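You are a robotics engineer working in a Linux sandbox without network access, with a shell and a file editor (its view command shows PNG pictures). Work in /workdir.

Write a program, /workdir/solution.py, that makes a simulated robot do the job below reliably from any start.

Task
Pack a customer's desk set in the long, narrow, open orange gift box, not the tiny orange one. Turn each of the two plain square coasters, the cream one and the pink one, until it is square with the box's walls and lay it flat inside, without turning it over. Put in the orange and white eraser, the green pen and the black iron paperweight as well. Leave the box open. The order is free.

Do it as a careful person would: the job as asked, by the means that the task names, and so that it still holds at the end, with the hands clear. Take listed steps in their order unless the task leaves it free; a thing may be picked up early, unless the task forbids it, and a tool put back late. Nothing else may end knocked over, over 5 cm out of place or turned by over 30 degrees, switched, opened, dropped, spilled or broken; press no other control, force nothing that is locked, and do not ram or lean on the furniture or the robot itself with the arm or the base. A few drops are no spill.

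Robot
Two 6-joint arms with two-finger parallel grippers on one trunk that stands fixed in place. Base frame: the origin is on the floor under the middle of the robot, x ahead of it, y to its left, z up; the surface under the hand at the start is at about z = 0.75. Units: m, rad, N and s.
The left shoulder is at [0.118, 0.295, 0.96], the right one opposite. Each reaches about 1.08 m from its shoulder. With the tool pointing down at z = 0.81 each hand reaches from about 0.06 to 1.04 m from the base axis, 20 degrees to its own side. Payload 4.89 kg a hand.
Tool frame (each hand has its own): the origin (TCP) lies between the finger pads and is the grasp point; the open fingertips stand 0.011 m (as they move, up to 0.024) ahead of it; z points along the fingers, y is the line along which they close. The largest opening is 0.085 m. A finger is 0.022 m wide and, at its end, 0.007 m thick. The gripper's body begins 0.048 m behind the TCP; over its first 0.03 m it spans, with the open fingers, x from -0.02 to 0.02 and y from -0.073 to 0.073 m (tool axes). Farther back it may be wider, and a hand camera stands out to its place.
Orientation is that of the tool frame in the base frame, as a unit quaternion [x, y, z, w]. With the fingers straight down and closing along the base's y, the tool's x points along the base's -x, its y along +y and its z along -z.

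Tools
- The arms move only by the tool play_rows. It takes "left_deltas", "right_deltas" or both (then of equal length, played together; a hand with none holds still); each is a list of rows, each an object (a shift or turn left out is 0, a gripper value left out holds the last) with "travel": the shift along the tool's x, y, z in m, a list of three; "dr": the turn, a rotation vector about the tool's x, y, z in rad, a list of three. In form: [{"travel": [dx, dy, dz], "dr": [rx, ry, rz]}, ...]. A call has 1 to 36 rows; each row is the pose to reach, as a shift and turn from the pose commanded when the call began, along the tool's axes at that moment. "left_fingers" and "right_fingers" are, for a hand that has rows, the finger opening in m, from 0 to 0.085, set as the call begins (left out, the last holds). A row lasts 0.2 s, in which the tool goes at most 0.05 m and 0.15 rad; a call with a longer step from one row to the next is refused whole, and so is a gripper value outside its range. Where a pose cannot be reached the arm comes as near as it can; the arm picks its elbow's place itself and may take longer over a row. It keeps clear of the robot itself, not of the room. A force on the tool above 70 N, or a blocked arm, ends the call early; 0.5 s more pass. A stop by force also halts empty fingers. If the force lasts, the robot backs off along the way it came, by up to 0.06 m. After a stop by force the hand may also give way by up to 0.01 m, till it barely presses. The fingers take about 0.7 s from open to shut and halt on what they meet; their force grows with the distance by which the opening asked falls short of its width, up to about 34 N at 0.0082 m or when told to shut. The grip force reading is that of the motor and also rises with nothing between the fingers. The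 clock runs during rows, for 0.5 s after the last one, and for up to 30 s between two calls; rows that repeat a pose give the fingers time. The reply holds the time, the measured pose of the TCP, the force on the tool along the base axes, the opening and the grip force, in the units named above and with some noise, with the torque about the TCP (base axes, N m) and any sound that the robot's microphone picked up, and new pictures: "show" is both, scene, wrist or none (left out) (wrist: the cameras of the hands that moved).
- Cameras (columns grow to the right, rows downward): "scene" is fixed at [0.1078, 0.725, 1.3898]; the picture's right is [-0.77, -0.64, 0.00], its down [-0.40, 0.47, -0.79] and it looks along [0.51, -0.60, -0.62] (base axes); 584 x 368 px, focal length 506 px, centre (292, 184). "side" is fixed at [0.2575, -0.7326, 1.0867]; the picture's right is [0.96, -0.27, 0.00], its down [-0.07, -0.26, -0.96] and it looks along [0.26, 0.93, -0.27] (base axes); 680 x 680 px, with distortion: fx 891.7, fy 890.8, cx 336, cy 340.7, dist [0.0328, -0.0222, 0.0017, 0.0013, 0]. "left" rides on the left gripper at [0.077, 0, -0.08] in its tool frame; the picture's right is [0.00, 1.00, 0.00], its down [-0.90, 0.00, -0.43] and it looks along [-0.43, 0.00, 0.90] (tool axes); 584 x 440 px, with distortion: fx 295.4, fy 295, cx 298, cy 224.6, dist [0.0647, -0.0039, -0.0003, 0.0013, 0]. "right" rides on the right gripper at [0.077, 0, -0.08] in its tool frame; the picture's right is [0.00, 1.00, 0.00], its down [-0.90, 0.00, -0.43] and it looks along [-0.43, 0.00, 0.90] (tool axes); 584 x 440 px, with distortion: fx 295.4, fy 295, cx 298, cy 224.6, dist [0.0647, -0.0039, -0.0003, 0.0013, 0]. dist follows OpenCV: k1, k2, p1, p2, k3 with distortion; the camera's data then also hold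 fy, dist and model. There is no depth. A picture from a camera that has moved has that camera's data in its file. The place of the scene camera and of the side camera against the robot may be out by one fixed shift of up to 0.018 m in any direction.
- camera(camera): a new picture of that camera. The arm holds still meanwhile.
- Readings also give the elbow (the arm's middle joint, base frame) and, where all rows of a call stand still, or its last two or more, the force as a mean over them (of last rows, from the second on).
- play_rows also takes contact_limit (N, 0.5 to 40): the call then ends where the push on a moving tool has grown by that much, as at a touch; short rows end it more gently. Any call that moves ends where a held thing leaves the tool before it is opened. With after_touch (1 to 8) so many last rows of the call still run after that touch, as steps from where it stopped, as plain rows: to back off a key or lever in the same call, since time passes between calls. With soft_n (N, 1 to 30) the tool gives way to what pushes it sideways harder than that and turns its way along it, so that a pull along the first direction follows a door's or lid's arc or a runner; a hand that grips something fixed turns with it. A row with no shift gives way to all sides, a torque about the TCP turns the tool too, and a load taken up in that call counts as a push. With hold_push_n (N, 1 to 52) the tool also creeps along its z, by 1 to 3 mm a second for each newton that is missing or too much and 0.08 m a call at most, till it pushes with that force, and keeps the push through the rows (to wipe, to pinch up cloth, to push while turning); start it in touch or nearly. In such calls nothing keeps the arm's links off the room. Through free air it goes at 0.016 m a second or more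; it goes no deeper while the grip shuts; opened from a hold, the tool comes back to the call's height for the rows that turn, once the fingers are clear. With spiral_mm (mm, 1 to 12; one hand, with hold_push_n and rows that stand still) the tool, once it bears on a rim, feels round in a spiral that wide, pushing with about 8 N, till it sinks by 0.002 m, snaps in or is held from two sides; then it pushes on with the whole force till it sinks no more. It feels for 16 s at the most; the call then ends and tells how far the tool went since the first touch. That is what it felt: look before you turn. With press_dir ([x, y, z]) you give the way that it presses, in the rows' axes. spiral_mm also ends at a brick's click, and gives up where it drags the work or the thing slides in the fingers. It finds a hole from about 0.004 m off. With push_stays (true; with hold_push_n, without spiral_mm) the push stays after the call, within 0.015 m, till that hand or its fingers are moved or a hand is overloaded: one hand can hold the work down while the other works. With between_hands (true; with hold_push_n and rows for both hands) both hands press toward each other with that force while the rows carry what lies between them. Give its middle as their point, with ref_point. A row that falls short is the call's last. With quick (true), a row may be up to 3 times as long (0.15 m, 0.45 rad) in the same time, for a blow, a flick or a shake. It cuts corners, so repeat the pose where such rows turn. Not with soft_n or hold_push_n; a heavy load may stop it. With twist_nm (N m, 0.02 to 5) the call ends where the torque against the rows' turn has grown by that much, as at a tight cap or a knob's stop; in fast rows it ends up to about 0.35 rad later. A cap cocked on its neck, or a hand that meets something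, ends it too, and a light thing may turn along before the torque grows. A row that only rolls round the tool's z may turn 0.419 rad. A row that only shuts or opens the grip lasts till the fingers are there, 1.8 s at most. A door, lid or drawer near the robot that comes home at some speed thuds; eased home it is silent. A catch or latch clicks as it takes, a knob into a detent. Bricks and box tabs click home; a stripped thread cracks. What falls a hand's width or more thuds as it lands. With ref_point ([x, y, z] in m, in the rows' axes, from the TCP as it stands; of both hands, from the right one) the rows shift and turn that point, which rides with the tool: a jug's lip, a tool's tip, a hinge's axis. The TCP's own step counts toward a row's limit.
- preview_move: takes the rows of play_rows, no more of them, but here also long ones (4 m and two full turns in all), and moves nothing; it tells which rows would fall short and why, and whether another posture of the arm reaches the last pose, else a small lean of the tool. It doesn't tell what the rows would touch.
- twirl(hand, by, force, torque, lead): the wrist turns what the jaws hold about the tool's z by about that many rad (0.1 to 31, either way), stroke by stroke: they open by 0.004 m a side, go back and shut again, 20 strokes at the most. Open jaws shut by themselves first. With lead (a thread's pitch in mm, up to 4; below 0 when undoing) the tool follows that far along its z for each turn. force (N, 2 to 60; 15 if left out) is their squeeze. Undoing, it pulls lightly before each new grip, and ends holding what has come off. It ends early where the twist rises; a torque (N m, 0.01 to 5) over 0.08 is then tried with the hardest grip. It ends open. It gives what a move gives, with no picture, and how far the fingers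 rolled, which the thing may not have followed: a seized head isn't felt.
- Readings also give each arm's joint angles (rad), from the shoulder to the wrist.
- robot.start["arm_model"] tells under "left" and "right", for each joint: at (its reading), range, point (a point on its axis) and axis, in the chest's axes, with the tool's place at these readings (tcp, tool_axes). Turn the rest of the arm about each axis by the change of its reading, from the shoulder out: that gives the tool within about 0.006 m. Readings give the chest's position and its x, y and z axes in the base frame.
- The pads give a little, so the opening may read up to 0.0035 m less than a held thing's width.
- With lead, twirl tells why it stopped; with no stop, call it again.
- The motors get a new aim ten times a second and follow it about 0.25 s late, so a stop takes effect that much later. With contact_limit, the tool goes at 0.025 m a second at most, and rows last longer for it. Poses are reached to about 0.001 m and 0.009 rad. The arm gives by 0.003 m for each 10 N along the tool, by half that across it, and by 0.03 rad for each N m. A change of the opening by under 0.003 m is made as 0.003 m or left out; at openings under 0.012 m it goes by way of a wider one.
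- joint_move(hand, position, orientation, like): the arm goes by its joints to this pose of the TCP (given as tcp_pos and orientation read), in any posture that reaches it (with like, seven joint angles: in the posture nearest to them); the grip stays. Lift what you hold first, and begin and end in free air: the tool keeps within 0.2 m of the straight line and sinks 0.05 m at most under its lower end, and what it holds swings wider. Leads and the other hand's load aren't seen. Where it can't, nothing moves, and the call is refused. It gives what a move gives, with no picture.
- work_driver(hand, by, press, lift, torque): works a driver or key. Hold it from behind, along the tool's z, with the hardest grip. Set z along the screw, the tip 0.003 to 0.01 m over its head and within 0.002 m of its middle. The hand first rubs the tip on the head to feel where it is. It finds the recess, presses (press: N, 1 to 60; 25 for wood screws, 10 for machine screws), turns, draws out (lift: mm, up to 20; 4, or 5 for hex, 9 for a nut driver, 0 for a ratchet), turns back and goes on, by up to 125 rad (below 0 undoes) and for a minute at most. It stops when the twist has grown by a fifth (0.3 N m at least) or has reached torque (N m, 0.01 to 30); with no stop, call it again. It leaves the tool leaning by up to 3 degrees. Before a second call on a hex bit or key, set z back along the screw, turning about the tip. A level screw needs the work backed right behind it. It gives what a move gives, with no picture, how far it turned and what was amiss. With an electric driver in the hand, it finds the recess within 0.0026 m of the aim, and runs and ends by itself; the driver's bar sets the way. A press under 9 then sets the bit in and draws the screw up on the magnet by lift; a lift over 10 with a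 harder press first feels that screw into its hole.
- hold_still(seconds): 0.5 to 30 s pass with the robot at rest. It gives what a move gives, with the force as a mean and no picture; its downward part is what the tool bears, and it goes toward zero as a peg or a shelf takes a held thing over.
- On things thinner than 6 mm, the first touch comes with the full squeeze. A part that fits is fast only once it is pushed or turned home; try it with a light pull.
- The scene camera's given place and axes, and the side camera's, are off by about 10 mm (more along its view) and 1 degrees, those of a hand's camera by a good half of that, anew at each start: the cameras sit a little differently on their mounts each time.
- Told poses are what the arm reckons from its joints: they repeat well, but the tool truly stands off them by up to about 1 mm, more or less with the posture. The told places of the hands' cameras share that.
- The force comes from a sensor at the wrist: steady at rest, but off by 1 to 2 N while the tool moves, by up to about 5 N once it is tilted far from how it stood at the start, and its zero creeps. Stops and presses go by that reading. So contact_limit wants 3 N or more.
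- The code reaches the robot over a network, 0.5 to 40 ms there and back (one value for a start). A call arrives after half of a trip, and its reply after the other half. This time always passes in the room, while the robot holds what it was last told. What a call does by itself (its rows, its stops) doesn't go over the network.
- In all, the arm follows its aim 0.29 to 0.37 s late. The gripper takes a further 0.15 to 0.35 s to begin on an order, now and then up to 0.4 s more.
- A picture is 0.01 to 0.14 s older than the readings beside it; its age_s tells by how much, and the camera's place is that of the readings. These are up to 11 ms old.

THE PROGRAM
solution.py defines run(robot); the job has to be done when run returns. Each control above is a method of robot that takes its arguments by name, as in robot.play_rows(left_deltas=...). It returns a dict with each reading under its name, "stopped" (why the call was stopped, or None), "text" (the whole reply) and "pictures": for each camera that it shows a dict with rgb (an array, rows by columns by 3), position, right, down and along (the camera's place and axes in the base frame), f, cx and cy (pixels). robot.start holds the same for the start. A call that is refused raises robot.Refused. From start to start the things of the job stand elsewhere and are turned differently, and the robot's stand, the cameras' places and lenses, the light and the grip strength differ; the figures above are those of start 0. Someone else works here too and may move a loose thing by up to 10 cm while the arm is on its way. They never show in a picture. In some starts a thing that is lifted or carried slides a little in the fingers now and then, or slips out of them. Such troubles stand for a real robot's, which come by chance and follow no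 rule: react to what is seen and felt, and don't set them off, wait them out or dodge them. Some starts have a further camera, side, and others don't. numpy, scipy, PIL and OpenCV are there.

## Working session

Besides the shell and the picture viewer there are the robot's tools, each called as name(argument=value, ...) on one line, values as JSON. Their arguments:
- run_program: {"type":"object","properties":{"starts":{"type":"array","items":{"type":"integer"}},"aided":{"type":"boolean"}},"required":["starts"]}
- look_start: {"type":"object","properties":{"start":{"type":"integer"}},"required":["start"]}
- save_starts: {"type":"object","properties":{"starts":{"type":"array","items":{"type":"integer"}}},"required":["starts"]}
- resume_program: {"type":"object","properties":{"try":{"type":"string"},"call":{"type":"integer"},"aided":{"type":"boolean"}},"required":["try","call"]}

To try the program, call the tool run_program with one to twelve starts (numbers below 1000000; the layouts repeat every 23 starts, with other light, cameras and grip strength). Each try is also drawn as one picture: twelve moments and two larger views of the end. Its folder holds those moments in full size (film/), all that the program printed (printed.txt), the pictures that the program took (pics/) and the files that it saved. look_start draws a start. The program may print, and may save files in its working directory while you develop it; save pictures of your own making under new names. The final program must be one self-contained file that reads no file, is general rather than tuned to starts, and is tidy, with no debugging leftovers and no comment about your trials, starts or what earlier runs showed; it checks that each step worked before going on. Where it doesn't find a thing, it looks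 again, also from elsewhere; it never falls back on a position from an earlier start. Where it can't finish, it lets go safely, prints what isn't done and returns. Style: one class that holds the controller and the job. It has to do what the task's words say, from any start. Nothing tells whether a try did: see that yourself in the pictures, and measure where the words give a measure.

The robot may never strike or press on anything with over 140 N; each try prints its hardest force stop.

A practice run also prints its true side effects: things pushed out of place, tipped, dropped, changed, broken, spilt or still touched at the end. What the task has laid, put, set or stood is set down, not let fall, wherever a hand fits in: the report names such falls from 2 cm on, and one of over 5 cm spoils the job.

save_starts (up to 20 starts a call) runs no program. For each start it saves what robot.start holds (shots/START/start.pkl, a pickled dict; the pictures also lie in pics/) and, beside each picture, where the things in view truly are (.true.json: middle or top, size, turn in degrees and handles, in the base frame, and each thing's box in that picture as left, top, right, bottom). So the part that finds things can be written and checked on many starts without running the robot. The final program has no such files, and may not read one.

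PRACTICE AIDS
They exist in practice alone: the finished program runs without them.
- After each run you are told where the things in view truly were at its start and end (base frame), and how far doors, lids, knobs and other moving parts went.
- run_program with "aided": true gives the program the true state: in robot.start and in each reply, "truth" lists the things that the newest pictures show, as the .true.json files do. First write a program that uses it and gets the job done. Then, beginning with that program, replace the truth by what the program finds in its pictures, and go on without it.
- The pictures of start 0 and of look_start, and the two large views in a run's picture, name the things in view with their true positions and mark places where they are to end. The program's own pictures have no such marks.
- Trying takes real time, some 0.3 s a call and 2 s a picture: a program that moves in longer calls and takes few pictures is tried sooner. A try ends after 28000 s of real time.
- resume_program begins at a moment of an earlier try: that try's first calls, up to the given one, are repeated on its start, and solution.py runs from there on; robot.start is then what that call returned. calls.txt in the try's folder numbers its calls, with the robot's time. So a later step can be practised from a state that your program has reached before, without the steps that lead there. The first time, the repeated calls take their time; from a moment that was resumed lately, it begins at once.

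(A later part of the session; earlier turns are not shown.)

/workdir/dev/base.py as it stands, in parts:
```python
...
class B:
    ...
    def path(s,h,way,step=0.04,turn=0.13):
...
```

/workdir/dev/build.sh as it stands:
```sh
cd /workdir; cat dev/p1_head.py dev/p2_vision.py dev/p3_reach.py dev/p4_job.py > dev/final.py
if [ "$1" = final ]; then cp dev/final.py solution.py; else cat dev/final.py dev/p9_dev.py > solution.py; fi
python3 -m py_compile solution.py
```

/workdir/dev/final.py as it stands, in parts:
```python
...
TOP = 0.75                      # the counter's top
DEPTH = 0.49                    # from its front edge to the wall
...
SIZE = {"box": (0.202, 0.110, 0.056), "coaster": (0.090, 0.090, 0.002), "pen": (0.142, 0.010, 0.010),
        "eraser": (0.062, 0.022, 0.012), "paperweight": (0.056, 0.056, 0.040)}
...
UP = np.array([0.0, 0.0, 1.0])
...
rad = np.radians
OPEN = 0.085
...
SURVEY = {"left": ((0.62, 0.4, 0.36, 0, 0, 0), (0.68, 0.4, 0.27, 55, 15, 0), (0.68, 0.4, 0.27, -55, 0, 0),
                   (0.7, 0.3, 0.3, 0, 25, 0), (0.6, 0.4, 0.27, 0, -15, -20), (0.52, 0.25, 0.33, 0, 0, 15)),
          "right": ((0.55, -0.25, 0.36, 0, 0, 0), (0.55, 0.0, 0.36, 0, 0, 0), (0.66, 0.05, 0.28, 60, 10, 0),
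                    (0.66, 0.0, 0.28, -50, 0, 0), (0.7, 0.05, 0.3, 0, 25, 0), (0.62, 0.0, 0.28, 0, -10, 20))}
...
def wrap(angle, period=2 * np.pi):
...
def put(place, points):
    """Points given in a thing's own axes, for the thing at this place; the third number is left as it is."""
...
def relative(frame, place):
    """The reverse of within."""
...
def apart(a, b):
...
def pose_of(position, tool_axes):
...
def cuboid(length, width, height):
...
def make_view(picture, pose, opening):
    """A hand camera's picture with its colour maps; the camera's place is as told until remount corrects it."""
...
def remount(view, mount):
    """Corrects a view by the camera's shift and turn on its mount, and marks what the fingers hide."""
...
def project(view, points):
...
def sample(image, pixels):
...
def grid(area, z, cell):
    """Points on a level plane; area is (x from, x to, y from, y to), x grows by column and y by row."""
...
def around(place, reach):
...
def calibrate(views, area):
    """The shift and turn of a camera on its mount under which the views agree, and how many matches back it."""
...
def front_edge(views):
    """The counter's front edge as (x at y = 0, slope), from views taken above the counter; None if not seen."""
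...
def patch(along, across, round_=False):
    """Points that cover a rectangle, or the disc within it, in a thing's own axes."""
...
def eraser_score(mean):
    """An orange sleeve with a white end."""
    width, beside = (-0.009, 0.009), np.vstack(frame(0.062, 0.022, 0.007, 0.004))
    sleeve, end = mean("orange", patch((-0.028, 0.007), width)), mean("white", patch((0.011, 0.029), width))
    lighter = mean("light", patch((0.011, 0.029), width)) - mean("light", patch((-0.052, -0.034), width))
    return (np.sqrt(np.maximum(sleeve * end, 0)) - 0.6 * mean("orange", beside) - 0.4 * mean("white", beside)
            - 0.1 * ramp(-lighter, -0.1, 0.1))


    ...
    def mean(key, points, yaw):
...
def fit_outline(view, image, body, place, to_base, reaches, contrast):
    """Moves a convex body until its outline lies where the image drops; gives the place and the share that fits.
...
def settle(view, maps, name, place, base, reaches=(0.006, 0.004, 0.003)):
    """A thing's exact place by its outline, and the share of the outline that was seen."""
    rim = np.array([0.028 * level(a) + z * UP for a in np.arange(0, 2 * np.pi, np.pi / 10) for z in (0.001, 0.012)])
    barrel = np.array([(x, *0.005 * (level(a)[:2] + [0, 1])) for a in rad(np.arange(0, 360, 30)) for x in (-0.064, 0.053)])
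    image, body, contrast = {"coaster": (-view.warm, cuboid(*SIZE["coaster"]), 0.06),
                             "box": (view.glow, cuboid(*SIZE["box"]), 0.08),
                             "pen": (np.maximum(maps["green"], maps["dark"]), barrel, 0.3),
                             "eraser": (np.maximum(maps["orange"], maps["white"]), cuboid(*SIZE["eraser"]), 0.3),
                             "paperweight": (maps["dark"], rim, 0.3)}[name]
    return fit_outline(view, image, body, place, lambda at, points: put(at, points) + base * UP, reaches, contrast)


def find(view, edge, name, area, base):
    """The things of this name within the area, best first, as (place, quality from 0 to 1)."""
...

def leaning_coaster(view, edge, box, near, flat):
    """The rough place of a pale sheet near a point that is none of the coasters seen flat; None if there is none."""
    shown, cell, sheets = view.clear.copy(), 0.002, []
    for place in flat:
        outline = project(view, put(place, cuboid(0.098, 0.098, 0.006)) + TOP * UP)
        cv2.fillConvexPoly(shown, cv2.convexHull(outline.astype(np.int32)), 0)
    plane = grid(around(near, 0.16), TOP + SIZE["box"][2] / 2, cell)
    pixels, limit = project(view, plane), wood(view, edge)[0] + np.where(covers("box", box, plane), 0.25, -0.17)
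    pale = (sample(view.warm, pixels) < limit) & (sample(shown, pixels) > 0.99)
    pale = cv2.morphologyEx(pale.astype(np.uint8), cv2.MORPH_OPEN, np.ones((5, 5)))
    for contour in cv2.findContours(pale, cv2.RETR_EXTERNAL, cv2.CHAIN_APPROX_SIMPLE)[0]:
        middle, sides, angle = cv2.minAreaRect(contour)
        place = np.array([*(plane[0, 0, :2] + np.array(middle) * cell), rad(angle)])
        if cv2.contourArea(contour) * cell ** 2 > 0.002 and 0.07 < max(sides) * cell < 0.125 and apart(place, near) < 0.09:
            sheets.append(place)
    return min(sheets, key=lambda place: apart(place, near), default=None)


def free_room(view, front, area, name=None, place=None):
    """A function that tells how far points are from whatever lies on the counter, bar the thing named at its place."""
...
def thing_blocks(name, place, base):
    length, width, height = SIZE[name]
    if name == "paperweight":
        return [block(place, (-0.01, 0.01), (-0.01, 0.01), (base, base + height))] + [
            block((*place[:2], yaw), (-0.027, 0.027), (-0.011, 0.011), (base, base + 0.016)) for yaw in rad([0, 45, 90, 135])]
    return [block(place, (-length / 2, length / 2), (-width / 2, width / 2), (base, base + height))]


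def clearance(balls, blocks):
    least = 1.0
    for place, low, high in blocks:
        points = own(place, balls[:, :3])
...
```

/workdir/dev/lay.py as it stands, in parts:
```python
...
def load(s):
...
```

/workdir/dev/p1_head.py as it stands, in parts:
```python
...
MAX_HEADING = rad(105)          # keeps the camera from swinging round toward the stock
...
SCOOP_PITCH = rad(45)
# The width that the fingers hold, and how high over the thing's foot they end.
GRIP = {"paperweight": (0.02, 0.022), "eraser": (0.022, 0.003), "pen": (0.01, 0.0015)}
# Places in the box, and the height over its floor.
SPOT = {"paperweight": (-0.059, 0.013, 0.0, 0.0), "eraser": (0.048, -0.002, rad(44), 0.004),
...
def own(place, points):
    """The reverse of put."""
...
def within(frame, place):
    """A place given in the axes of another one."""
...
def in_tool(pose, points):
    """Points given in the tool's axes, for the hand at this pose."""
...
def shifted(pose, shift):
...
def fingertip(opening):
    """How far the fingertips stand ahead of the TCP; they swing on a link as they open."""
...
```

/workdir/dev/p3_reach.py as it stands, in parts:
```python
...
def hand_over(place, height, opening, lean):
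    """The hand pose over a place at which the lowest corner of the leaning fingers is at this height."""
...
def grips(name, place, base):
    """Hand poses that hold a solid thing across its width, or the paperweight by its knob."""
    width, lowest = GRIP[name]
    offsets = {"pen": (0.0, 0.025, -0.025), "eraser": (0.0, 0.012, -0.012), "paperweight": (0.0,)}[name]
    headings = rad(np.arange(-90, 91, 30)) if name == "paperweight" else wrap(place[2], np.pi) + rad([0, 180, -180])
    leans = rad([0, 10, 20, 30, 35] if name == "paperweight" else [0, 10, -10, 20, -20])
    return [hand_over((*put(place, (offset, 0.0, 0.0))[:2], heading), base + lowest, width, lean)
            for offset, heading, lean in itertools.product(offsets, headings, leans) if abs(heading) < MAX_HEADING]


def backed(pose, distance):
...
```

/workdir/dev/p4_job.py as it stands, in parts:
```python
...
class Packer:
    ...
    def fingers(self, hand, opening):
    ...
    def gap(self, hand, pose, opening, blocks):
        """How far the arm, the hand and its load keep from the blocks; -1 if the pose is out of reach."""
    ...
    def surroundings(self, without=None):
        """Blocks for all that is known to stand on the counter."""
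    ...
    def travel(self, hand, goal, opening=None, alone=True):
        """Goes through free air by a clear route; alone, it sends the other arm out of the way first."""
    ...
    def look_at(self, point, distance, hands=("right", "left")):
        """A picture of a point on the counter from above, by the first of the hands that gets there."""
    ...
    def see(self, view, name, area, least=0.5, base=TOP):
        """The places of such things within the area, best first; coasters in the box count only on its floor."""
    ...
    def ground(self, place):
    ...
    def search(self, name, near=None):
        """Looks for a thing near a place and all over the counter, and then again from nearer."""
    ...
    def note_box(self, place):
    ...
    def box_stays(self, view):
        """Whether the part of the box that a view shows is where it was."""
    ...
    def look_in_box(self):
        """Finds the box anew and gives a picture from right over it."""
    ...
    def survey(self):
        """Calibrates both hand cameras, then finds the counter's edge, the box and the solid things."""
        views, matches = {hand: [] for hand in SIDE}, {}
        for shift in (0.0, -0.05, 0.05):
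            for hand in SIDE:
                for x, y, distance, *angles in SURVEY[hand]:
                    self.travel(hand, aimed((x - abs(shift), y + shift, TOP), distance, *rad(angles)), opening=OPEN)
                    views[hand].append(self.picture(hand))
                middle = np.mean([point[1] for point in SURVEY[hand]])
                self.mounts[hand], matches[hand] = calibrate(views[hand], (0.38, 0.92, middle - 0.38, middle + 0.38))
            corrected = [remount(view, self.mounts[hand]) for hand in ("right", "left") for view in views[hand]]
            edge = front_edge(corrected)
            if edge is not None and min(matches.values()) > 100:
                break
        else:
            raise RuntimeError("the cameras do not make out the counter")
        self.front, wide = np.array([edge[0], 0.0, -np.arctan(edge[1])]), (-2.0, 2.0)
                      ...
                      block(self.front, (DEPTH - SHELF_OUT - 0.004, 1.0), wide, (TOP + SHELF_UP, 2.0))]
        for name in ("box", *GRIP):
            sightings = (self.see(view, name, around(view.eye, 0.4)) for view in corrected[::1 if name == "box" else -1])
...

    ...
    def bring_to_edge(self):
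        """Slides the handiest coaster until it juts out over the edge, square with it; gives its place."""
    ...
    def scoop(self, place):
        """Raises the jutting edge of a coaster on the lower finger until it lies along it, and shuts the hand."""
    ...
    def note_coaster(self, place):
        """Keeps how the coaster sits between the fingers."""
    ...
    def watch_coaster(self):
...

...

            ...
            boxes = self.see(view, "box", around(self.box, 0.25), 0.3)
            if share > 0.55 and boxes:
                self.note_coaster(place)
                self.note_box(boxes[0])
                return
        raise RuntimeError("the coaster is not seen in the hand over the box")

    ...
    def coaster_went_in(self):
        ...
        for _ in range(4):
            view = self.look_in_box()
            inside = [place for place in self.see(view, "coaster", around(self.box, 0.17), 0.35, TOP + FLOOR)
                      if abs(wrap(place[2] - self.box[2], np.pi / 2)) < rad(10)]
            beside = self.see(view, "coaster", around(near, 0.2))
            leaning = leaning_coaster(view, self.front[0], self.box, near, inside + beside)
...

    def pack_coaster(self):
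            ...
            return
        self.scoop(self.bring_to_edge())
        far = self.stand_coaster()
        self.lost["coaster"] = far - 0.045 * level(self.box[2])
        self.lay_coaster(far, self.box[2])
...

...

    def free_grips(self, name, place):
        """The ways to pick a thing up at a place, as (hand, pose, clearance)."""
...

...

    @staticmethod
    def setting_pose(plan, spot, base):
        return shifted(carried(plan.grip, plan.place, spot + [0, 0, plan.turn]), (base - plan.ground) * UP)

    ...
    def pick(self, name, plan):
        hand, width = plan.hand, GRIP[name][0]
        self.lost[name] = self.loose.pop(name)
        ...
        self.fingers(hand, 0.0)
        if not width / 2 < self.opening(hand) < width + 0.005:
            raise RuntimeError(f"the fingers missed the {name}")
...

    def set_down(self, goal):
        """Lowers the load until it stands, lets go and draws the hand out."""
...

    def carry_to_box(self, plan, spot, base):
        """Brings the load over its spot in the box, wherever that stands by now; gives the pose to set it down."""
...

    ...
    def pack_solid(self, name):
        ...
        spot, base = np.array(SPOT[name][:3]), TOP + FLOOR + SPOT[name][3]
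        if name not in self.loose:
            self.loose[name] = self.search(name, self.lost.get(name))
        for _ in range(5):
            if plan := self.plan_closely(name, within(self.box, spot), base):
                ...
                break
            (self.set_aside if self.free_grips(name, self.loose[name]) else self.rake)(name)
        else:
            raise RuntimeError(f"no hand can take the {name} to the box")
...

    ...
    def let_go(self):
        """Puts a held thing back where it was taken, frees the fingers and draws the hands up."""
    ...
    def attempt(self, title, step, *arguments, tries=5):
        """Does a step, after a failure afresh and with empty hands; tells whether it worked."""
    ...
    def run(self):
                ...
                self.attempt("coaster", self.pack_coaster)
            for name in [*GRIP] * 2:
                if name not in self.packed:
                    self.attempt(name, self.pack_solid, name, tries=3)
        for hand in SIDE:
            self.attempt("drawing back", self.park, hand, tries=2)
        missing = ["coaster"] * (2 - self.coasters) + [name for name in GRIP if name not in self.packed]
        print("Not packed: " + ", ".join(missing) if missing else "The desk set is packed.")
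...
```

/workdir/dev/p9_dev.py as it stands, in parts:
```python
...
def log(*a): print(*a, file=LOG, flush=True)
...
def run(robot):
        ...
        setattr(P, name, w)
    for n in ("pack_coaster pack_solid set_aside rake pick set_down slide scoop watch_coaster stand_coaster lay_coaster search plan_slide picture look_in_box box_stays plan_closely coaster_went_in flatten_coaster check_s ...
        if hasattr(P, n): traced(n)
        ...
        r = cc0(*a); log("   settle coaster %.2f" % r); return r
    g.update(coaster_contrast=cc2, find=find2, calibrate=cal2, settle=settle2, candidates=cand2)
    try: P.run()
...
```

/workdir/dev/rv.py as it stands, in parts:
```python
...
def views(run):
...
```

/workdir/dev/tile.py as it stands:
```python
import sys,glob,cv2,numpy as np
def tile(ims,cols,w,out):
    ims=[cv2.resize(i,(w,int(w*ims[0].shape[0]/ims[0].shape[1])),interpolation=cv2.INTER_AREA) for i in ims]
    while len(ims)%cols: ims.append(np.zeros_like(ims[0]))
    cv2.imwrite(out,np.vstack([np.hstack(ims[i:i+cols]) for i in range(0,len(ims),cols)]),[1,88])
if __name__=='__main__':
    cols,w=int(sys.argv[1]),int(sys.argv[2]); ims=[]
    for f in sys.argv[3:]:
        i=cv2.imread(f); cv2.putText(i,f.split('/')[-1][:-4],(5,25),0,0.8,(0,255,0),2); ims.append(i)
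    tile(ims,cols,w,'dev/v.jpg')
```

```bash
cd /workdir; cat runs/027_start111/log.txt | cut -c1-200 | sed -n '12,45p'; python3 dev/tile.py 2 584 $(ls runs/027_start111/pics/*right.png | tail -2)
```

```text
  #9 move<travel r 3 t327 {'right_fingers': 0.085} [ 0.6084 -0.0347  0.8683] [ -0. -10.  -0.] F [-0.4, 1.0, 0.3] w 0.0849 g 0.0  
> picture right
  #10 move<picture r 2 t328  [ 0.6084 -0.0351  0.8684] [ -0. -10.  -0.] F [-0.1, 1.0, 0.7] w 0.0849 g 0.1  
  #11 camera right eraser[0.643, -0.007, 0.761] y4 t90
> pick eraser on edge
  #12 move<travel r 3 t330 {'right_fingers': 0.085} [ 0.6432 -0.0068  0.8885] [ 4. -0.  0.] F [-0.5, -0.2, 0.1] w 0.0849 g 0.2  
  #13 move<pick r 7 t332 {'right_fingers': 0.03} [ 0.6434 -0.0069  0.8282] [4. 0. 0.] F [-0.4, 0.8, 0.8] w 0.0297 g 0.0  
  #14 move<lower r 4 t334 {'contact_limit': 5} [ 0.6429 -0.007   0.7978] [ 4. -0. -0.] F [0.0, 0.7, 0.5] w 0.0297 g 0.1  
  #15 lower<pick r 5 t335 {'contact_limit': 3} [ 0.6431 -0.0072  0.7879] [ 4. -0.  0.] F [0.1, 0.1, 0.8] w 0.0297 g 0.1  
  #16 move<fingers r 1 t337 {'right_fingers': 0.0} [ 0.6431 -0.0072  0.7879] [ 4. -0.  0.] F [0.2, 0.1, 0.7] w 0.0115 g 44.6  
  #17 move<pick r 5 t339  [ 0.6426 -0.0066  0.8387] [ 4.  0. -0.] F [-0.1, 0.5, -0.4] w 0.0115 g 44.9  
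  #18 move<travel r 9 t341  [ 0.6449 -0.034   0.8216] [ 4.  0. 45.] F [-0.1, -1.3, -0.8] w 0.0115 g 45.1  
  #19 move<lower r 3 t343 {'contact_limit': 5} [ 0.6453 -0.0338  0.7931] [ 4.  0. 45.] F [0.1, -1.2, -0.7] w 0.0115 g 45.3  
  #20 lower<touch_down r 12 t345 {'contact_limit': 3} [ 0.6446 -0.0345  0.7811] [ 4. -0. 45.] F [-0.3, -0.9, 0.0] w 0.0115 g 44.9 stopped in row 9 (right hand): TOUCH; the commanded pose now lies on t
  #21 move<rise r 5 t348 {'right_fingers': 0.0195} [ 0.6447 -0.0347  0.7822] [ 4. -0. 45.] F [-0.2, -1.1, -1.0] w 0.0191 g 0.0  
  #22 _x<<lambda> r 5 t349  [ 0.6453 -0.0492  0.796 ] [ 4. -0. 45.] F [-0.2, -0.7, -1.4] w 0.0191 g 0.0  
  #23 move<rise r 4 t351  [ 0.646  -0.0488  0.8458] [ 4. -0. 45.] F [-0.5, -1.0, -1.5] w 0.0191 g 0.0  
  #24 move<travel r 9 t353 {'right_fingers': 0.085} [ 0.6629 -0.0068  0.8686] [  0. -10.  -0.] F [0.2, 0.4, 0.4] w 0.0851 g 0.1  
> picture right
  #25 move<picture r 2 t354  [ 0.6628 -0.0068  0.8686] [  0. -10.  -0.] F [-0.1, 0.3, 0.7] w 0.0851 g 0.2  
  #26 camera right
Traceback (most recent call last):
  File "solution.py", line 1310, in run
    try: P.run()
         ~~~~~^^
  File "solution.py", line 1245, in <lambda>
    Packer.run = lambda s: _x(s)
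                           ~~^^^
  File "solution.py", line 1229, in _x
    t = self.robot.now["eraser"]; print(t)
        ~~~~~~~~~~~~~~^^^^^^^^^^
KeyError: 'eraser'
```

View /workdir/dev/v.jpg

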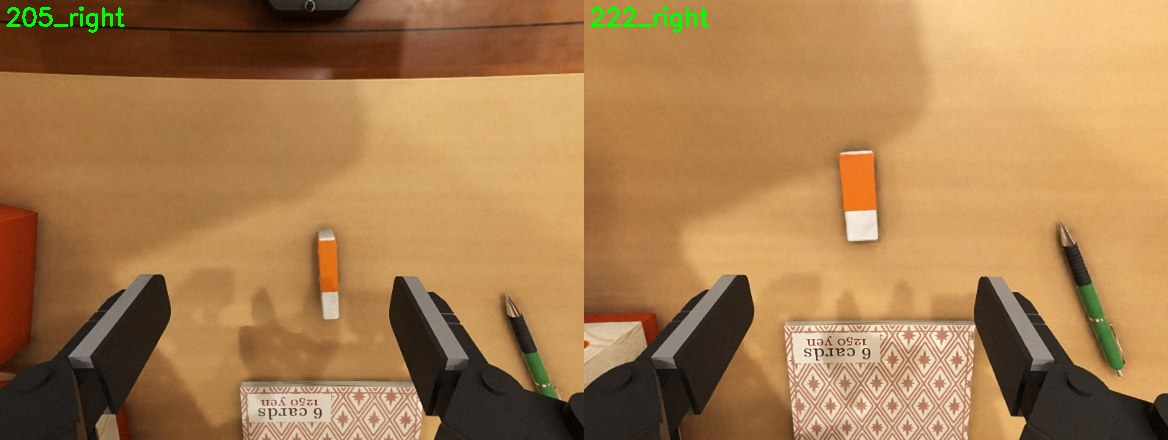

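```bash
cd /workdir; python3 - <<'E'
import glob,re,numpy as np,sys
sys.path.insert(0,'dev')
from final import *
for f in sorted(glob.glob('runs/*/log.txt')):
    if f[5:8] in('018','019','020','021','022','025','026','027'): continue
    L=open(f).read().split('\n')
    box=None; last={}
    pend=None
    for i,l in enumerate(L):
        if ' camera ' in l:
            for m in re.finditer(r'(\w+)\[([-\d., ]+)\] y(-?\d+) t(\d+)',l):
                n=m[1]; c=np.array(eval(m[2])); last[n]=(c,int(m[3]),int(m[4]))
                if pend and (n==pend[0] or pend[0]=='coaster' and n in('cream','pink')) and 'box' in last:
                    b=last['box']; r=relative(np.array([*b[0][:2],rad(55)+wrap(rad(b[1]-55),np.pi)]),np.array([*c[:2],rad(int(m[3]))]))
                    print(f[5:-8],pend,'->',n,c,'tilt',m[4],'in box axes',r[:2].round(3),round(np.degrees(wrap(r[2],np.pi)))); pend=None
        m=re.match(r"!! pack_\w+ RuntimeError\('the (\w+) is gone",l)
        if m:
            j=max(k for k in range(i) if L[k].startswith('  #')); pend=(m[1],L[j].split()[1])
E
grep -l "gone from" runs/*/printed.txt | wc -l; ls runs | wc -l
```

```text
016_start42 ('coaster', 'move<travel') -> pink [ 0.574 -0.021  0.751] tilt 0 in box axes [0.278 0.13 ] -57
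016_start42 ('eraser', 'move<travel') -> eraser [0.588 0.214 0.756] tilt 0 in box axes [0.508 0.178] 9
016_start44 ('eraser', 'move<travel') -> eraser [0.62  0.058 0.756] tilt 0 in box axes [0.187 0.192] -43
017_start47 ('coaster', 'move<_move') -> cream [ 0.564 -0.073  0.751] tilt 0 in box axes [ 0.199 -0.097] -72
017_start49 ('coaster', 'move<_move') -> pink [ 0.533 -0.299  0.781] tilt 27 in box axes [0.035 0.003] 61
017_start50 ('coaster', 'move<_move') -> cream [ 0.619 -0.063  0.751] tilt 0 in box axes [ 0.244 -0.003] 80
017_start52 ('coaster', 'move<_move') -> cream [ 0.548 -0.12   0.751] tilt 0 in box axes [ 0.157 -0.055] -89
017_start53 ('coaster', 'move<_move') -> pink [ 0.564 -0.279  0.754] tilt 0 in box axes [0.014 0.004] 88
017_start55 ('coaster', 'move<_move') -> cream [ 0.564 -0.168  0.751] tilt 0 in box axes [0.149 0.065] 33
024_start101 ('coaster', 'move<travel') -> pink [0.493 0.032 0.751] tilt 0 in box axes [0.289 0.224] 29
024_start111 ('eraser', 'move<travel') -> eraser [ 0.599 -0.084  0.756] tilt 0 in box axes [0.224 0.09 ] -80
024_start111 ('pen', 'move<travel') -> pen [0.713 0.119 0.754] tilt 36 in box axes [0.45  0.033] -60
21
77
```

```bash
cd /workdir; python3 - <<'E'
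import re
def sub(f,a,b):
    s=open(f).read(); assert s.count(a)==1,(f,a,s.count(a)); open(f,'w').write(s.replace(a,b))
V='dev/p2_vision.py'
sub(V,'''    """An orange sleeve with a white end."""
    width, beside = (-0.009, 0.009), np''','''    """An orange sleeve with a white end, lying flat or on its narrow side."""
    width, beside = (-0.005, 0.005), np''')
sub(V,'''    image, body, contrast = {"coaster": (-view.warm, cuboid(*SIZE["coaster"]), 0.06),
                             "box": (view.glow, cuboid(*SIZE["box"]), 0.08),
                             "pen": (np.maximum(maps["green"], maps["dark"]), barrel, 0.3),
                             "eraser": (np.maximum(maps["orange"], maps["white"]), cuboid(*SIZE["eraser"]), 0.3),
                             "paperweight": (maps["dark"], rim, 0.3)}[name]
    return fit_outline(view, image, body, place, lambda at, points: put(at, points) + base * UP, reaches, contrast)
''','''    length, width, height = SIZE[name]
    flat, on_side = cuboid(length, width, height), cuboid(length, height, width)
    image, bodies, contrast = {"coaster": (-view.warm, [flat], 0.06),
                               "box": (view.glow, [flat], 0.08),
                               "pen": (np.maximum(maps["green"], maps["dark"]), [barrel], 0.3),
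                               "eraser": (np.maximum(maps["orange"], maps["white"]), [flat, on_side], 0.3),
                               "paperweight": (maps["dark"], [rim], 0.3)}[name]
    return max((fit_outline(view, image, body, place, lambda at, points: put(at, points) + base * UP, reaches, contrast)
                for body in bodies), key=lambda fit: fit[1])
''')
sub(V,'''def leaning_coaster(''','''def label_contrast(view, place, base):
    """How clearly the eraser's label shows along the middle of its top."""
    strip = put(place, grid((-0.024, 0.002, -0.002, 0.0021), base + SIZE["eraser"][2], 0.0005))
    return np.ptp(np.percentile(sample(view.light, project(view, strip)), (10, 90)))


def leaning_coaster(''')
E
sh dev/build.sh
cat > dev/uv.py <<'E'
import sys,glob,json,os,pickle; sys.path.insert(0,'/workdir/dev')
from final import *
from tile import tile
np.set_printoptions(precision=4, suppress=True, linewidth=160)
CAM=np.array([[0,1,0],[-0.9,0,-0.43],[-0.43,0,0.9]]).T; CAM=Rotation.from_matrix(CAM).as_matrix()
def raw(f,opening=OPEN):
    j=json.load(open(f[:-3]+'json')); j['rgb']=cv2.imread(f)[...,::-1].copy()
    R=Rotation.from_matrix(np.column_stack([j['right'],j['down'],j['along']])).as_matrix()@CAM.T
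    return make_view(j,pose_of(np.array(j['position'])-R@[0.077,0,-0.08],R),opening)
def uviews(run):
    run='/workdir/runs/'+run
    F={int(os.path.basename(f).split('_')[0]):f for f in glob.glob(run+'/pics/*.png') if f.endswith(('left.png','right.png')) and not os.path.basename(f).startswith('000')}
    N=sorted(F); c=run+'/cal.pkl'
    if not os.path.exists(c):
        M={};A=[]
        for h,ns in(('left',N[:6]),('right',N[6:12])):
            vs=[raw(F[n]) for n in ns]; mid=np.mean([p[1] for p in SURVEY[h]]); M[h]=calibrate(vs,(0.38,0.92,mid-.38,mid+.38))[0]; A+=[remount(v,M[h]) for v in vs]
        e=front_edge(A); pickle.dump((M,np.array([e[0],0,-np.arctan(e[1])])),open(c,'wb'))
    M,front=pickle.load(open(c,'rb'))
    def get(n,opening=OPEN,f=None):
        f=f or F[n]; return remount(raw(f,opening),M['left' if 'left' in f else 'right'])
    return N,get,front
E
cat > dev/t12.py <<'E'
from uv import *
for run,ns,near in (('023_start101',(194,207,210,219,246,249,260),(0.555,-0.206)),('023_start111',(182,192,195,199,204,302,313,369,385,416),(0.6,-0.03))):
    N,get,front=uviews(run)
    for n in ns:
        v=get(n); base=TOP+0.005*(n in(385,416))
        print(run,n,*['%s q%.2f L%.2f'%(p,q,label_contrast(v,p,base)) for p,q in find(v,front[0],'eraser',around(v.eye,0.35),base)])
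for f in sorted(glob.glob('/workdir/runs/027_start111/pics/*right.png'))[-2:]:
    v=get(0,f=f); print(f[-14:],*['%s q%.2f L%.2f'%(p,q,label_contrast(v,p,TOP)) for p,q in find(v,front[0],'eraser',around(v.eye,0.35),TOP)])
E
cd dev; python3 t12.py
```

```text
023_start101 194 [0.4826 0.36   1.1056] q0.82 L0.33
023_start101 207 [ 0.5636 -0.1915  5.8367] q0.74 L0.06 [ 0.6182 -0.2948  2.5155] q0.13 L0.50 [ 0.6044 -0.2527  5.3963] q0.10 L0.71
023_start101 210 [ 0.5635 -0.1918  5.8416] q0.62 L0.19
023_start101 219 [ 0.5639 -0.1916  5.8375] q0.78 L0.07 [ 0.5887 -0.2415  5.2325] q0.12 L0.77 [ 0.6191 -0.306   2.0114] q0.06 L0.39
023_start101 246 [ 0.5649 -0.1914  5.8614] q0.68 L0.07 [ 0.6121 -0.2546  5.2203] q0.07 L0.96
023_start101 249 [ 0.5648 -0.1954  5.6891] q0.47 L0.06 [ 0.5389 -0.3206  0.8528] q0.20 L0.19 [ 0.5743 -0.3461  0.6873] q0.09 L0.02 [ 0.4742 -0.3645  5.8314] q0.08 L0.80
023_start101 260 [ 0.5664 -0.1937  5.8242] q0.76 L0.07 [ 0.5941 -0.2442  5.4347] q0.23 L0.72 [ 0.635  -0.2677  2.9702] q0.21 L0.60
023_start111 182 [0.5252 0.2475 1.3363] q0.71 L0.35 [0.5138 0.28   5.543 ] q0.16 L0.38
023_start111 192 [ 0.5865 -0.0347  0.1034] q0.74 L0.02
023_start111 195 [ 0.5864 -0.0344  0.0836] q0.79 L0.06 [ 0.6805 -0.3079  2.9337] q0.10 L0.32 [ 0.6035 -0.2906  5.2267] q0.06 L0.80
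023_start111 199 [ 0.5891 -0.0356  6.3367] q0.57 L0.07
023_start111 204 [ 0.5891 -0.0353  0.0802] q0.59 L0.46 [ 0.6882 -0.2577  2.8518] q0.15 L0.44 [ 0.6842 -0.3009  3.3799] q0.14 L0.42
023_start111 302 [ 0.5864 -0.0343  0.0782] q0.83 L0.02
023_start111 313 [ 0.6424 -0.0067  0.0906] q0.86 L0.02 [ 0.8269 -0.1814  6.2816] q0.16 L0.06 [ 0.6285 -0.3222  0.2911] q0.15 L0.15 [ 0.6811 -0.3126  2.9912] q0.13 L0.36
023_start111 369 [ 0.6428 -0.0069  0.0843] q0.73 L0.02
023_start111 385 [ 0.6411 -0.2678  5.0938] q0.36 L0.12 [ 0.6924 -0.2666  3.6274] q0.12 L0.46 [ 0.685  -0.3055  3.8157] q0.10 L0.35 [ 0.6523 -0.3341  2.1539] q0.08 L0.10
023_start111 416 [ 0.6415 -0.2731  5.1777] q0.32 L0.04 [ 0.6892 -0.2608  3.6232] q0.14 L0.44 [ 0.6763 -0.3052  3.7032] q0.12 L0.46 [ 0.6274 -0.3276  0.5332] q0.06 L0.43
/205_right.png [ 0.6419 -0.0064  0.0833] q0.84 L0.02
/222_right.png [ 0.6422 -0.0154  0.0732] q0.88 L0.01
```

```bash
cd /workdir/dev; nproc; cat > t13.py <<'E'
from rv import *
import multiprocessing as mp
def job(run):
    out=[]
    try: V=views(run)
    except Exception as e: return out
    for n,d in V.items():
        if d.opening<0.08: continue
        t=d.truth.get('eraser')
        if not d.truth: continue
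        v=d.make()
        if v.front is None: continue
        area=around(v.eye,0.35); area=(max(area[0],v.front[0]-0.07),min(area[1],v.front[0]+DEPTH),*area[2:])
        r=find(v,v.front[0],'eraser',area,TOP)
        for p,q in r:
            true=t is not None and apart(p,t['centre'])<0.015
            if true: out.append((run,n,'T',q,np.linalg.norm(v.eye-t['centre']),label_contrast(v,p,t['centre'][2]-0.006),t['centre'][2],apart(p,t['centre'])*1000,t['tilt']))
            elif q>0.24: out.append((run,n,'F',q,p))
    return out
if __name__=='__main__':
    cv2.setNumThreads(1)
    runs=[os.path.basename(os.path.dirname(f)) for f in sorted(glob.glob('/workdir/runs/*/views.pkl')) if os.path.basename(os.path.dirname(f))[:3] in('011','012','013','014','015','016','024')]
    print(len(runs))
    with mp.Pool(4) as P: R=sum(P.map(job,runs),[])
    pickle.dump(R,open('er.pkl','wb'))
    T=[r for r in R if r[2]=='T']; F=[r for r in R if r[2]=='F']
    print(len(T),len(F))
    for r in sorted(F,key=lambda r:-r[3])[:14]: print(r)
    for lo,hi in((0,0.23),(0.23,0.3),(0.3,0.4),(0.4,0.6)):
      for inbox in (0,1):
        S=np.array([[r[3],r[5],r[7]] for r in T if lo<r[4]<hi and (r[6]>0.758)==inbox])
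        if len(S): print(lo,hi,inbox,len(S),'q',np.percentile(S[:,0],(0,10,50)).round(2),'L',np.percentile(S[:,1],(0,10,50)).round(2),'err',np.percentile(S[:,2],(50,90,100)).round(1))
E
time python3 t13.py
```

```text
2
27
Still running in the background as job /tmp/bash_jobs.1000/1c8a5b41fc0d (pid 7494).
```

```bash
cd /workdir; python3 - <<'E'
def sub(f,a,b):
    s=open(f).read(); assert s.count(a)==1,(f,a,s.count(a)); open(f,'w').write(s.replace(a,b))
H,R,J='dev/p1_head.py','dev/p3_reach.py','dev/p4_job.py'
sub(H,'''# The width that the fingers hold, and how high over the thing's foot they end.
GRIP = {"paperweight": (0.02, 0.022), "eraser": (0.022, 0.003), "pen": (0.01, 0.0015)}
''','''# Where the fingers may hold a thing: a place in its own axes, the width there, and how high over its foot they end.
HOLDS = {"paperweight": [((0.0, 0.0, yaw), 0.02, 0.022) for yaw in rad(range(0, 180, 30))],
         "eraser": [((x, 0.0, 0.0), 0.022, 0.003) for x in (0.0, 0.012, -0.012)]
                   + [((0.0, y, rad(90)), 0.062, 0.003) for y in (0.0, 0.008, -0.008)],
         "pen": [((x, 0.0, 0.0), 0.01, 0.0015) for x in (0.0, 0.025, -0.025)]}
''')
sub(R,'''    """Hand poses that hold a solid thing across its width, or the paperweight by its knob."""
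    width, lowest = GRIP[name]
    offsets = {"pen": (0.0, 0.025, -0.025), "eraser": (0.0, 0.012, -0.012), "paperweight": (0.0,)}[name]
    headings = rad(np.arange(-90, 91, 30)) if name == "paperweight" else wrap(place[2], np.pi) + rad([0, 180, -180])
    leans = rad([0, 10, 20, 30, 35] if name == "paperweight" else [0, 10, -10, 20, -20])
    return [hand_over((*put(place, (offset, 0.0, 0.0))[:2], heading), base + lowest, width, lean)
            for offset, heading, lean in itertools.product(offsets, headings, leans) if abs(heading) < MAX_HEADING]
''','''    """The hand poses that hold a solid thing, each with the width between the fingers."""
    leans = rad([0, 10, 20, 30, 35] if name == "paperweight" else [0, 10, -10, 20, -20])
    for (hold, width, lowest), turn, lean in itertools.product(HOLDS[name], (0.0, np.pi), leans):
        x, y, yaw = within(place, hold)
        if abs(wrap(yaw + turn)) < MAX_HEADING:
            yield hand_over((x, y, wrap(yaw + turn)), base + lowest, width, lean), width
''')
sub(J,'for name in ("box", *GRIP):','for name in ("box", *HOLDS):')
sub(J,'for name in [*GRIP] * 2:','for name in [*HOLDS] * 2:')
sub(J,'self.attempt(name, self.pack_solid, name, tries=3)','self.attempt(name, self.pack_solid, name, tries=4)')
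sub(J,'[name for name in GRIP if','[name for name in HOLDS if')
sub(J,'''            if share > 0.55 and boxes:
                self.note_coaster(place)
                self.note_box(boxes[0])
''','''            if share > 0.55 and (boxes or self.box_stays(view)):
                self.note_coaster(place)
                self.note_box(boxes[0] if boxes else self.box)
''')
sub(J,'''            return
        self.scoop(self.bring_to_edge())
''','''            return
        self.look_in_box()
        self.scoop(self.bring_to_edge())
''')
s=open(J).read()
a=s.index('    def free_grips'); b=s.index('    @staticmethod\n    def setting_pose')
s=s[:a]+'''    def picking_gap(self, hand, grip, width, blocks):
        """How far the hand keeps from the blocks on its way down to a grip."""
        return min(self.gap(hand, backed(grip, distance), opening, blocks)
                   for distance, opening in ((0.1, OPEN), (0.04, width + 0.018), (0.0, width + 0.018)))

    def free_grips(self, name, place):
        """The ways to pick a thing up at a place, as (hand, pose, width, clearance)."""
        blocks = self.surroundings(without=name)
        ways = [(hand, grip, width, self.picking_gap(hand, grip, width, blocks))
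                for hand in SIDE for grip, width in grips(name, place, self.ground(place))]
        return [way for way in ways if way[3] > 0.003]

    def plan_transfer(self, name, spot, base, room=None):
        """The hand, grip and turn that best take a thing to a spot on this base; None if there is none."""
        place, blocks, plans = self.loose[name], self.surroundings(without=name), []
        turns = rad(np.arange(0, 360, 30 if name == "paperweight" else 180))
        for (hand, grip, width, picking), turn in itertools.product(self.free_grips(name, place), turns):
            plan = SimpleNamespace(hand=hand, grip=grip, width=width, place=place, ground=self.ground(place), turn=turn)
            goal = self.setting_pose(plan, spot, base)
            if abs(goal[3]) < MAX_HEADING:
                free = min(picking, *(self.gap(hand, shifted(goal, up * UP), width + 0.007, blocks) for up in (0, 0.02, 0.07)))
                effort = (0.006 * abs(grip[4]) + 0.0005 * (abs(grip[3]) + abs(goal[3])) + 0.1 * width
                          + 0.2 * apart(in_tool(grip, (0, 0, fingertip(width) - 0.005)), place))
                if room and name != "paperweight":
                    tips = [[(x, y * (width / 2 + 0.014), 0.02) for x in (-0.011, 0, 0.011) for y in (1, -1)]]
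                    effort += np.clip(0.002 - room(in_tool(grip, tips)).min(), 0, 0.004) * 4
                plans += [(min(free, 0.009) - effort, plan)] if free > 0.003 else []
        return max(plans, key=lambda item: item[0])[1] if plans else None

'''+s[b:]
open(J,'w').write(s)
sub(J,'hand, width = plan.hand, GRIP[name][0]','hand, width = plan.hand, plan.width')
sub(J,'if not width / 2 < self.opening(hand) < width + 0.005:','if not 0.4 * width < self.opening(hand) < width + 0.005:')
sub(J,'''    def carry_to_box(''','''    def roll_eraser(self, view):
        """Takes the eraser by its ends and sets it down on its next face; tells whether there was room for that."""
        place, length, blocks = self.loose["eraser"], SIZE["eraser"][0], self.surroundings(without="eraser")
        room = free_room(view, self.front, around(place, 0.1), "eraser", place)
        if own(self.front, place)[0] < 0.06 or room(put(place, patch((-0.05, 0.05), (-0.025, 0.025)))[None]).min() < 0.002:
            return False
        for hand, side in itertools.product(SIDE, (1, -1)):
            over = (*place[:2], wrap(place[2] + side * np.pi / 2))
            grip, goal = (hand_over(over, TOP + 0.003, length, side * lean) for lean in rad([40, -40]))
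            if abs(over[2]) < MAX_HEADING and min(self.picking_gap(hand, pose, length, blocks) for pose in (grip, goal)) > 0.003:
                self.pick("eraser", SimpleNamespace(hand=hand, grip=grip, width=length, place=place, ground=TOP))
                self.travel(hand, shifted(goal, 0.03 * UP))
                self.set_down(goal)
                self.loose["eraser"] = place
                return True
        return False

    def right_eraser(self):
        """Rolls an eraser that has landed on its side or its back until its label is on top again."""
        near = self.lost["eraser"]
        for _ in range(8):
            view = self.look_at(near, 0.14)
            found = self.see(view, "eraser", around(near, 0.15), 0.25, self.ground(near))
            place = self.loose["eraser"] = found[0] if found else self.search("eraser", near)
            if found and apart(place, near) < 0.03:
                if label_contrast(view, place, self.ground(place)) > 0.15:
                    return
                if not self.roll_eraser(view):
                    self.free_up("eraser")
            near = self.loose["eraser"]
        raise RuntimeError("its label does not come to the top")

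    def carry_to_box(''')
sub(J,'''            (self.set_aside if self.free_grips(name, self.loose[name]) else self.rake)(name)
''','''            self.free_up(name)
''')
sub(J,'''    def roll_eraser(self, view):''','''    def free_up(self, name):
        """Brings a thing to where there is more room round it."""
        (self.set_aside if self.free_grips(name, self.loose[name]) else self.rake)(name)

    def roll_eraser(self, view):''')
sub(J,'''        if name not in self.loose:
            self.loose[name] = self.search(name, self.lost.get(name))
''','''        if name == "eraser" and name in self.lost:
            self.attempt("righting the eraser", self.right_eraser, tries=3)
            self.let_go()
        if name not in self.loose:
            self.loose[name] = self.search(name, self.lost.get(name))
''')
E
sed -i 's/\*GRIP/*HOLDS/' dev/p8_drop.py
sed -i 's/flatten_coaster check_solids/flatten_coaster check_solids roll_eraser right_eraser/' dev/p9_dev.py
python3 - <<'E'
s=open('/workdir/dev/p9_dev.py').read()
s=s.replace('''    g.update(coaster_contrast=cc2,''','''    lc0 = label_contrast
    def lc2(*a):
        r = lc0(*a); log("   label %.2f" % r); return r
    g.update(label_contrast=lc2, coaster_contrast=cc2,''')
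open('/workdir/dev/p9_dev.py','w').write(s)
E
grep -n GRIP dev/p*.py | grep -v p4_old; cat /tmp/bash_jobs.1000/1c8a5b41fc0d/stdout
```

```text
2
27
```

```bash
cat /tmp/bash_jobs.1000/1c8a5b41fc0d/stdout /tmp/bash_jobs.1000/1c8a5b41fc0d/stderr
```

```text
2
27
312 87
('011_start34', 177, 'F', np.float64(0.44744535030857213), array([ 0.6203, -0.1969,  5.9173]))
('011_start36', 19, 'F', np.float64(0.4399261474609375), array([0.4542, 0.117 , 4.7559]))
('011_start30', 185, 'F', np.float64(0.4304627449281754), array([ 0.5934, -0.2747,  4.9435]))
('011_start30', 162, 'F', np.float64(0.4277735371743479), array([ 0.5934, -0.275 ,  4.939 ]))
('011_start34', 159, 'F', np.float64(0.4165936650768403), array([ 0.6204, -0.1971,  5.9283]))
('016_start40', 19, 'F', np.float64(0.41579111353043585), array([0.4534, 0.1278, 1.5933]))
('011_start33', 185, 'F', np.float64(0.41413368717316656), array([ 0.5581, -0.2045, -0.0589]))
('016_start45', 94, 'F', np.float64(0.4120506163566343), array([ 0.5038, -0.1065,  1.5837]))
('011_start31', 54, 'F', np.float64(0.41040525128764493), array([ 0.3969, -0.0396,  4.6715]))
('011_start33', 163, 'F', np.float64(0.4083842231381324), array([ 0.5582, -0.2047, -0.0602]))
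('016_start40', 19, 'F', np.float64(0.3984512321410641), array([0.4534, 0.1728, 4.6784]))
('011_start36', 19, 'F', np.float64(0.3975966284351964), array([0.4537, 0.0146, 1.5529]))
('011_start38', 194, 'F', np.float64(0.3891680432904151), array([ 0.629 , -0.3107,  4.1622]))
('016_start45', 192, 'F', np.float64(0.38373233233728715), array([ 0.6191, -0.1804,  5.7403]))
0 0.23 0 31 q [0.19 0.63 0.77] L [0.   0.18 0.23] err [1.  1.4 2.3]
0.23 0.3 0 7 q [0.34 0.4  0.64] L [0.14 0.14 0.15] err [1.3 2.3 2.4]
0.23 0.3 1 19 q [0.19 0.31 0.41] L [0.16 0.19 0.24] err [3.3 5.4 6.3]
0.3 0.4 0 97 q [0.12 0.42 0.74] L [0.   0.08 0.13] err [1.5 3.  5.7]
0.3 0.4 1 25 q [0.22 0.28 0.51] L [0.08 0.15 0.22] err [ 2.8  7.2 10.6]
0.4 0.6 0 131 q [0.11 0.33 0.71] L [0.   0.06 0.11] err [1.8 3.8 5.7]
0.4 0.6 1 2 q [0.45 0.46 0.49] L [0.1  0.1  0.12] err [6.9 8.9 9.4]

real	11m5.135s
user	16m23.392s
sys	0m10.468s
```

```bash
cd /workdir/dev; cat > t14.py <<'E'
from rv import *
R=pickle.load(open('er.pkl','rb'))
def crop(run,n,p,txt):
    v=views(run)[n].make()
    if p is None:
        t=v.d.truth['eraser']; p=np.array([*t['centre'][:2],rad(t['yaw'])])
    g=put(p,grid((-0.06,0.06,-0.04,0.04),TOP+0.012,0.0004)); i=sample(v.rgb,project(v,g))[...,::-1].copy()
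    cv2.putText(i,f'{run[:3]}_{run[9:]} {n} {txt}',(3,14),0,0.45,(255,0,0),1); return i
F=sorted([r for r in R if r[2]=='F'],key=lambda r:-r[3]); seen=set(); ims=[]
for r in F:
    k=(r[0],round(r[4][0],2))
    if k in seen: continue
    seen.add(k); ims.append(crop(r[0],r[1],r[4],'q%.2f'%r[3]))
    if len(ims)==18: break
T=sorted([r for r in R if r[2]=='T' and r[4]<0.23],key=lambda r:r[5])
for r in T[:10]+T[-2:]: ims.append(crop(r[0],r[1],None,'q%.2f L%.2f d%.2f'%(r[3],r[5],r[4])))
tile(ims,6,300,'v.jpg')
E
python3 t14.py
```

```text
Traceback (most recent call last):
  File "/workdir/dev/t14.py", line 16, in <module>
    for r in T[:10]+T[-2:]: ims.append(crop(r[0],r[1],None,'q%.2f L%.2f d%.2f'%(r[3],r[5],r[4])))
                                       ~~~~^^^^^^^^^^^^^^^^^^^^^^^^^^^^^^^^^^^^^^^^^^^^^^^^^^^^^
  File "/workdir/dev/t14.py", line 6, in crop
    t=v.d.truth['eraser']; p=np.array([*t['centre'][:2],rad(t['yaw'])])
      ^^^^^^^^^
AttributeError: 'dict' object has no attribute 'truth'
```

View /workdir/dev/v.jpg

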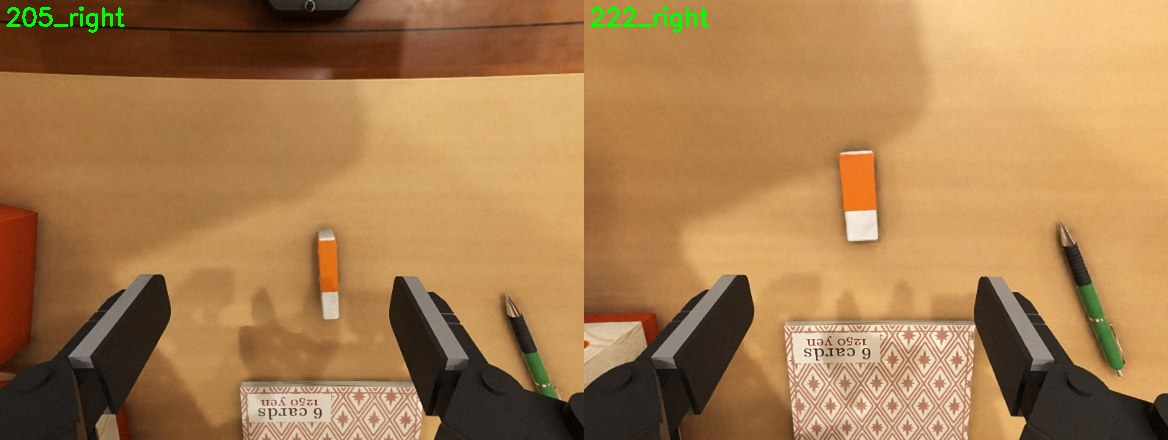

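```bash
cd /workdir/dev; sed -i "s/v.d.truth\[/v.d['truth'][/" t14.py; python3 t14.py
```

```text
(no output)
```

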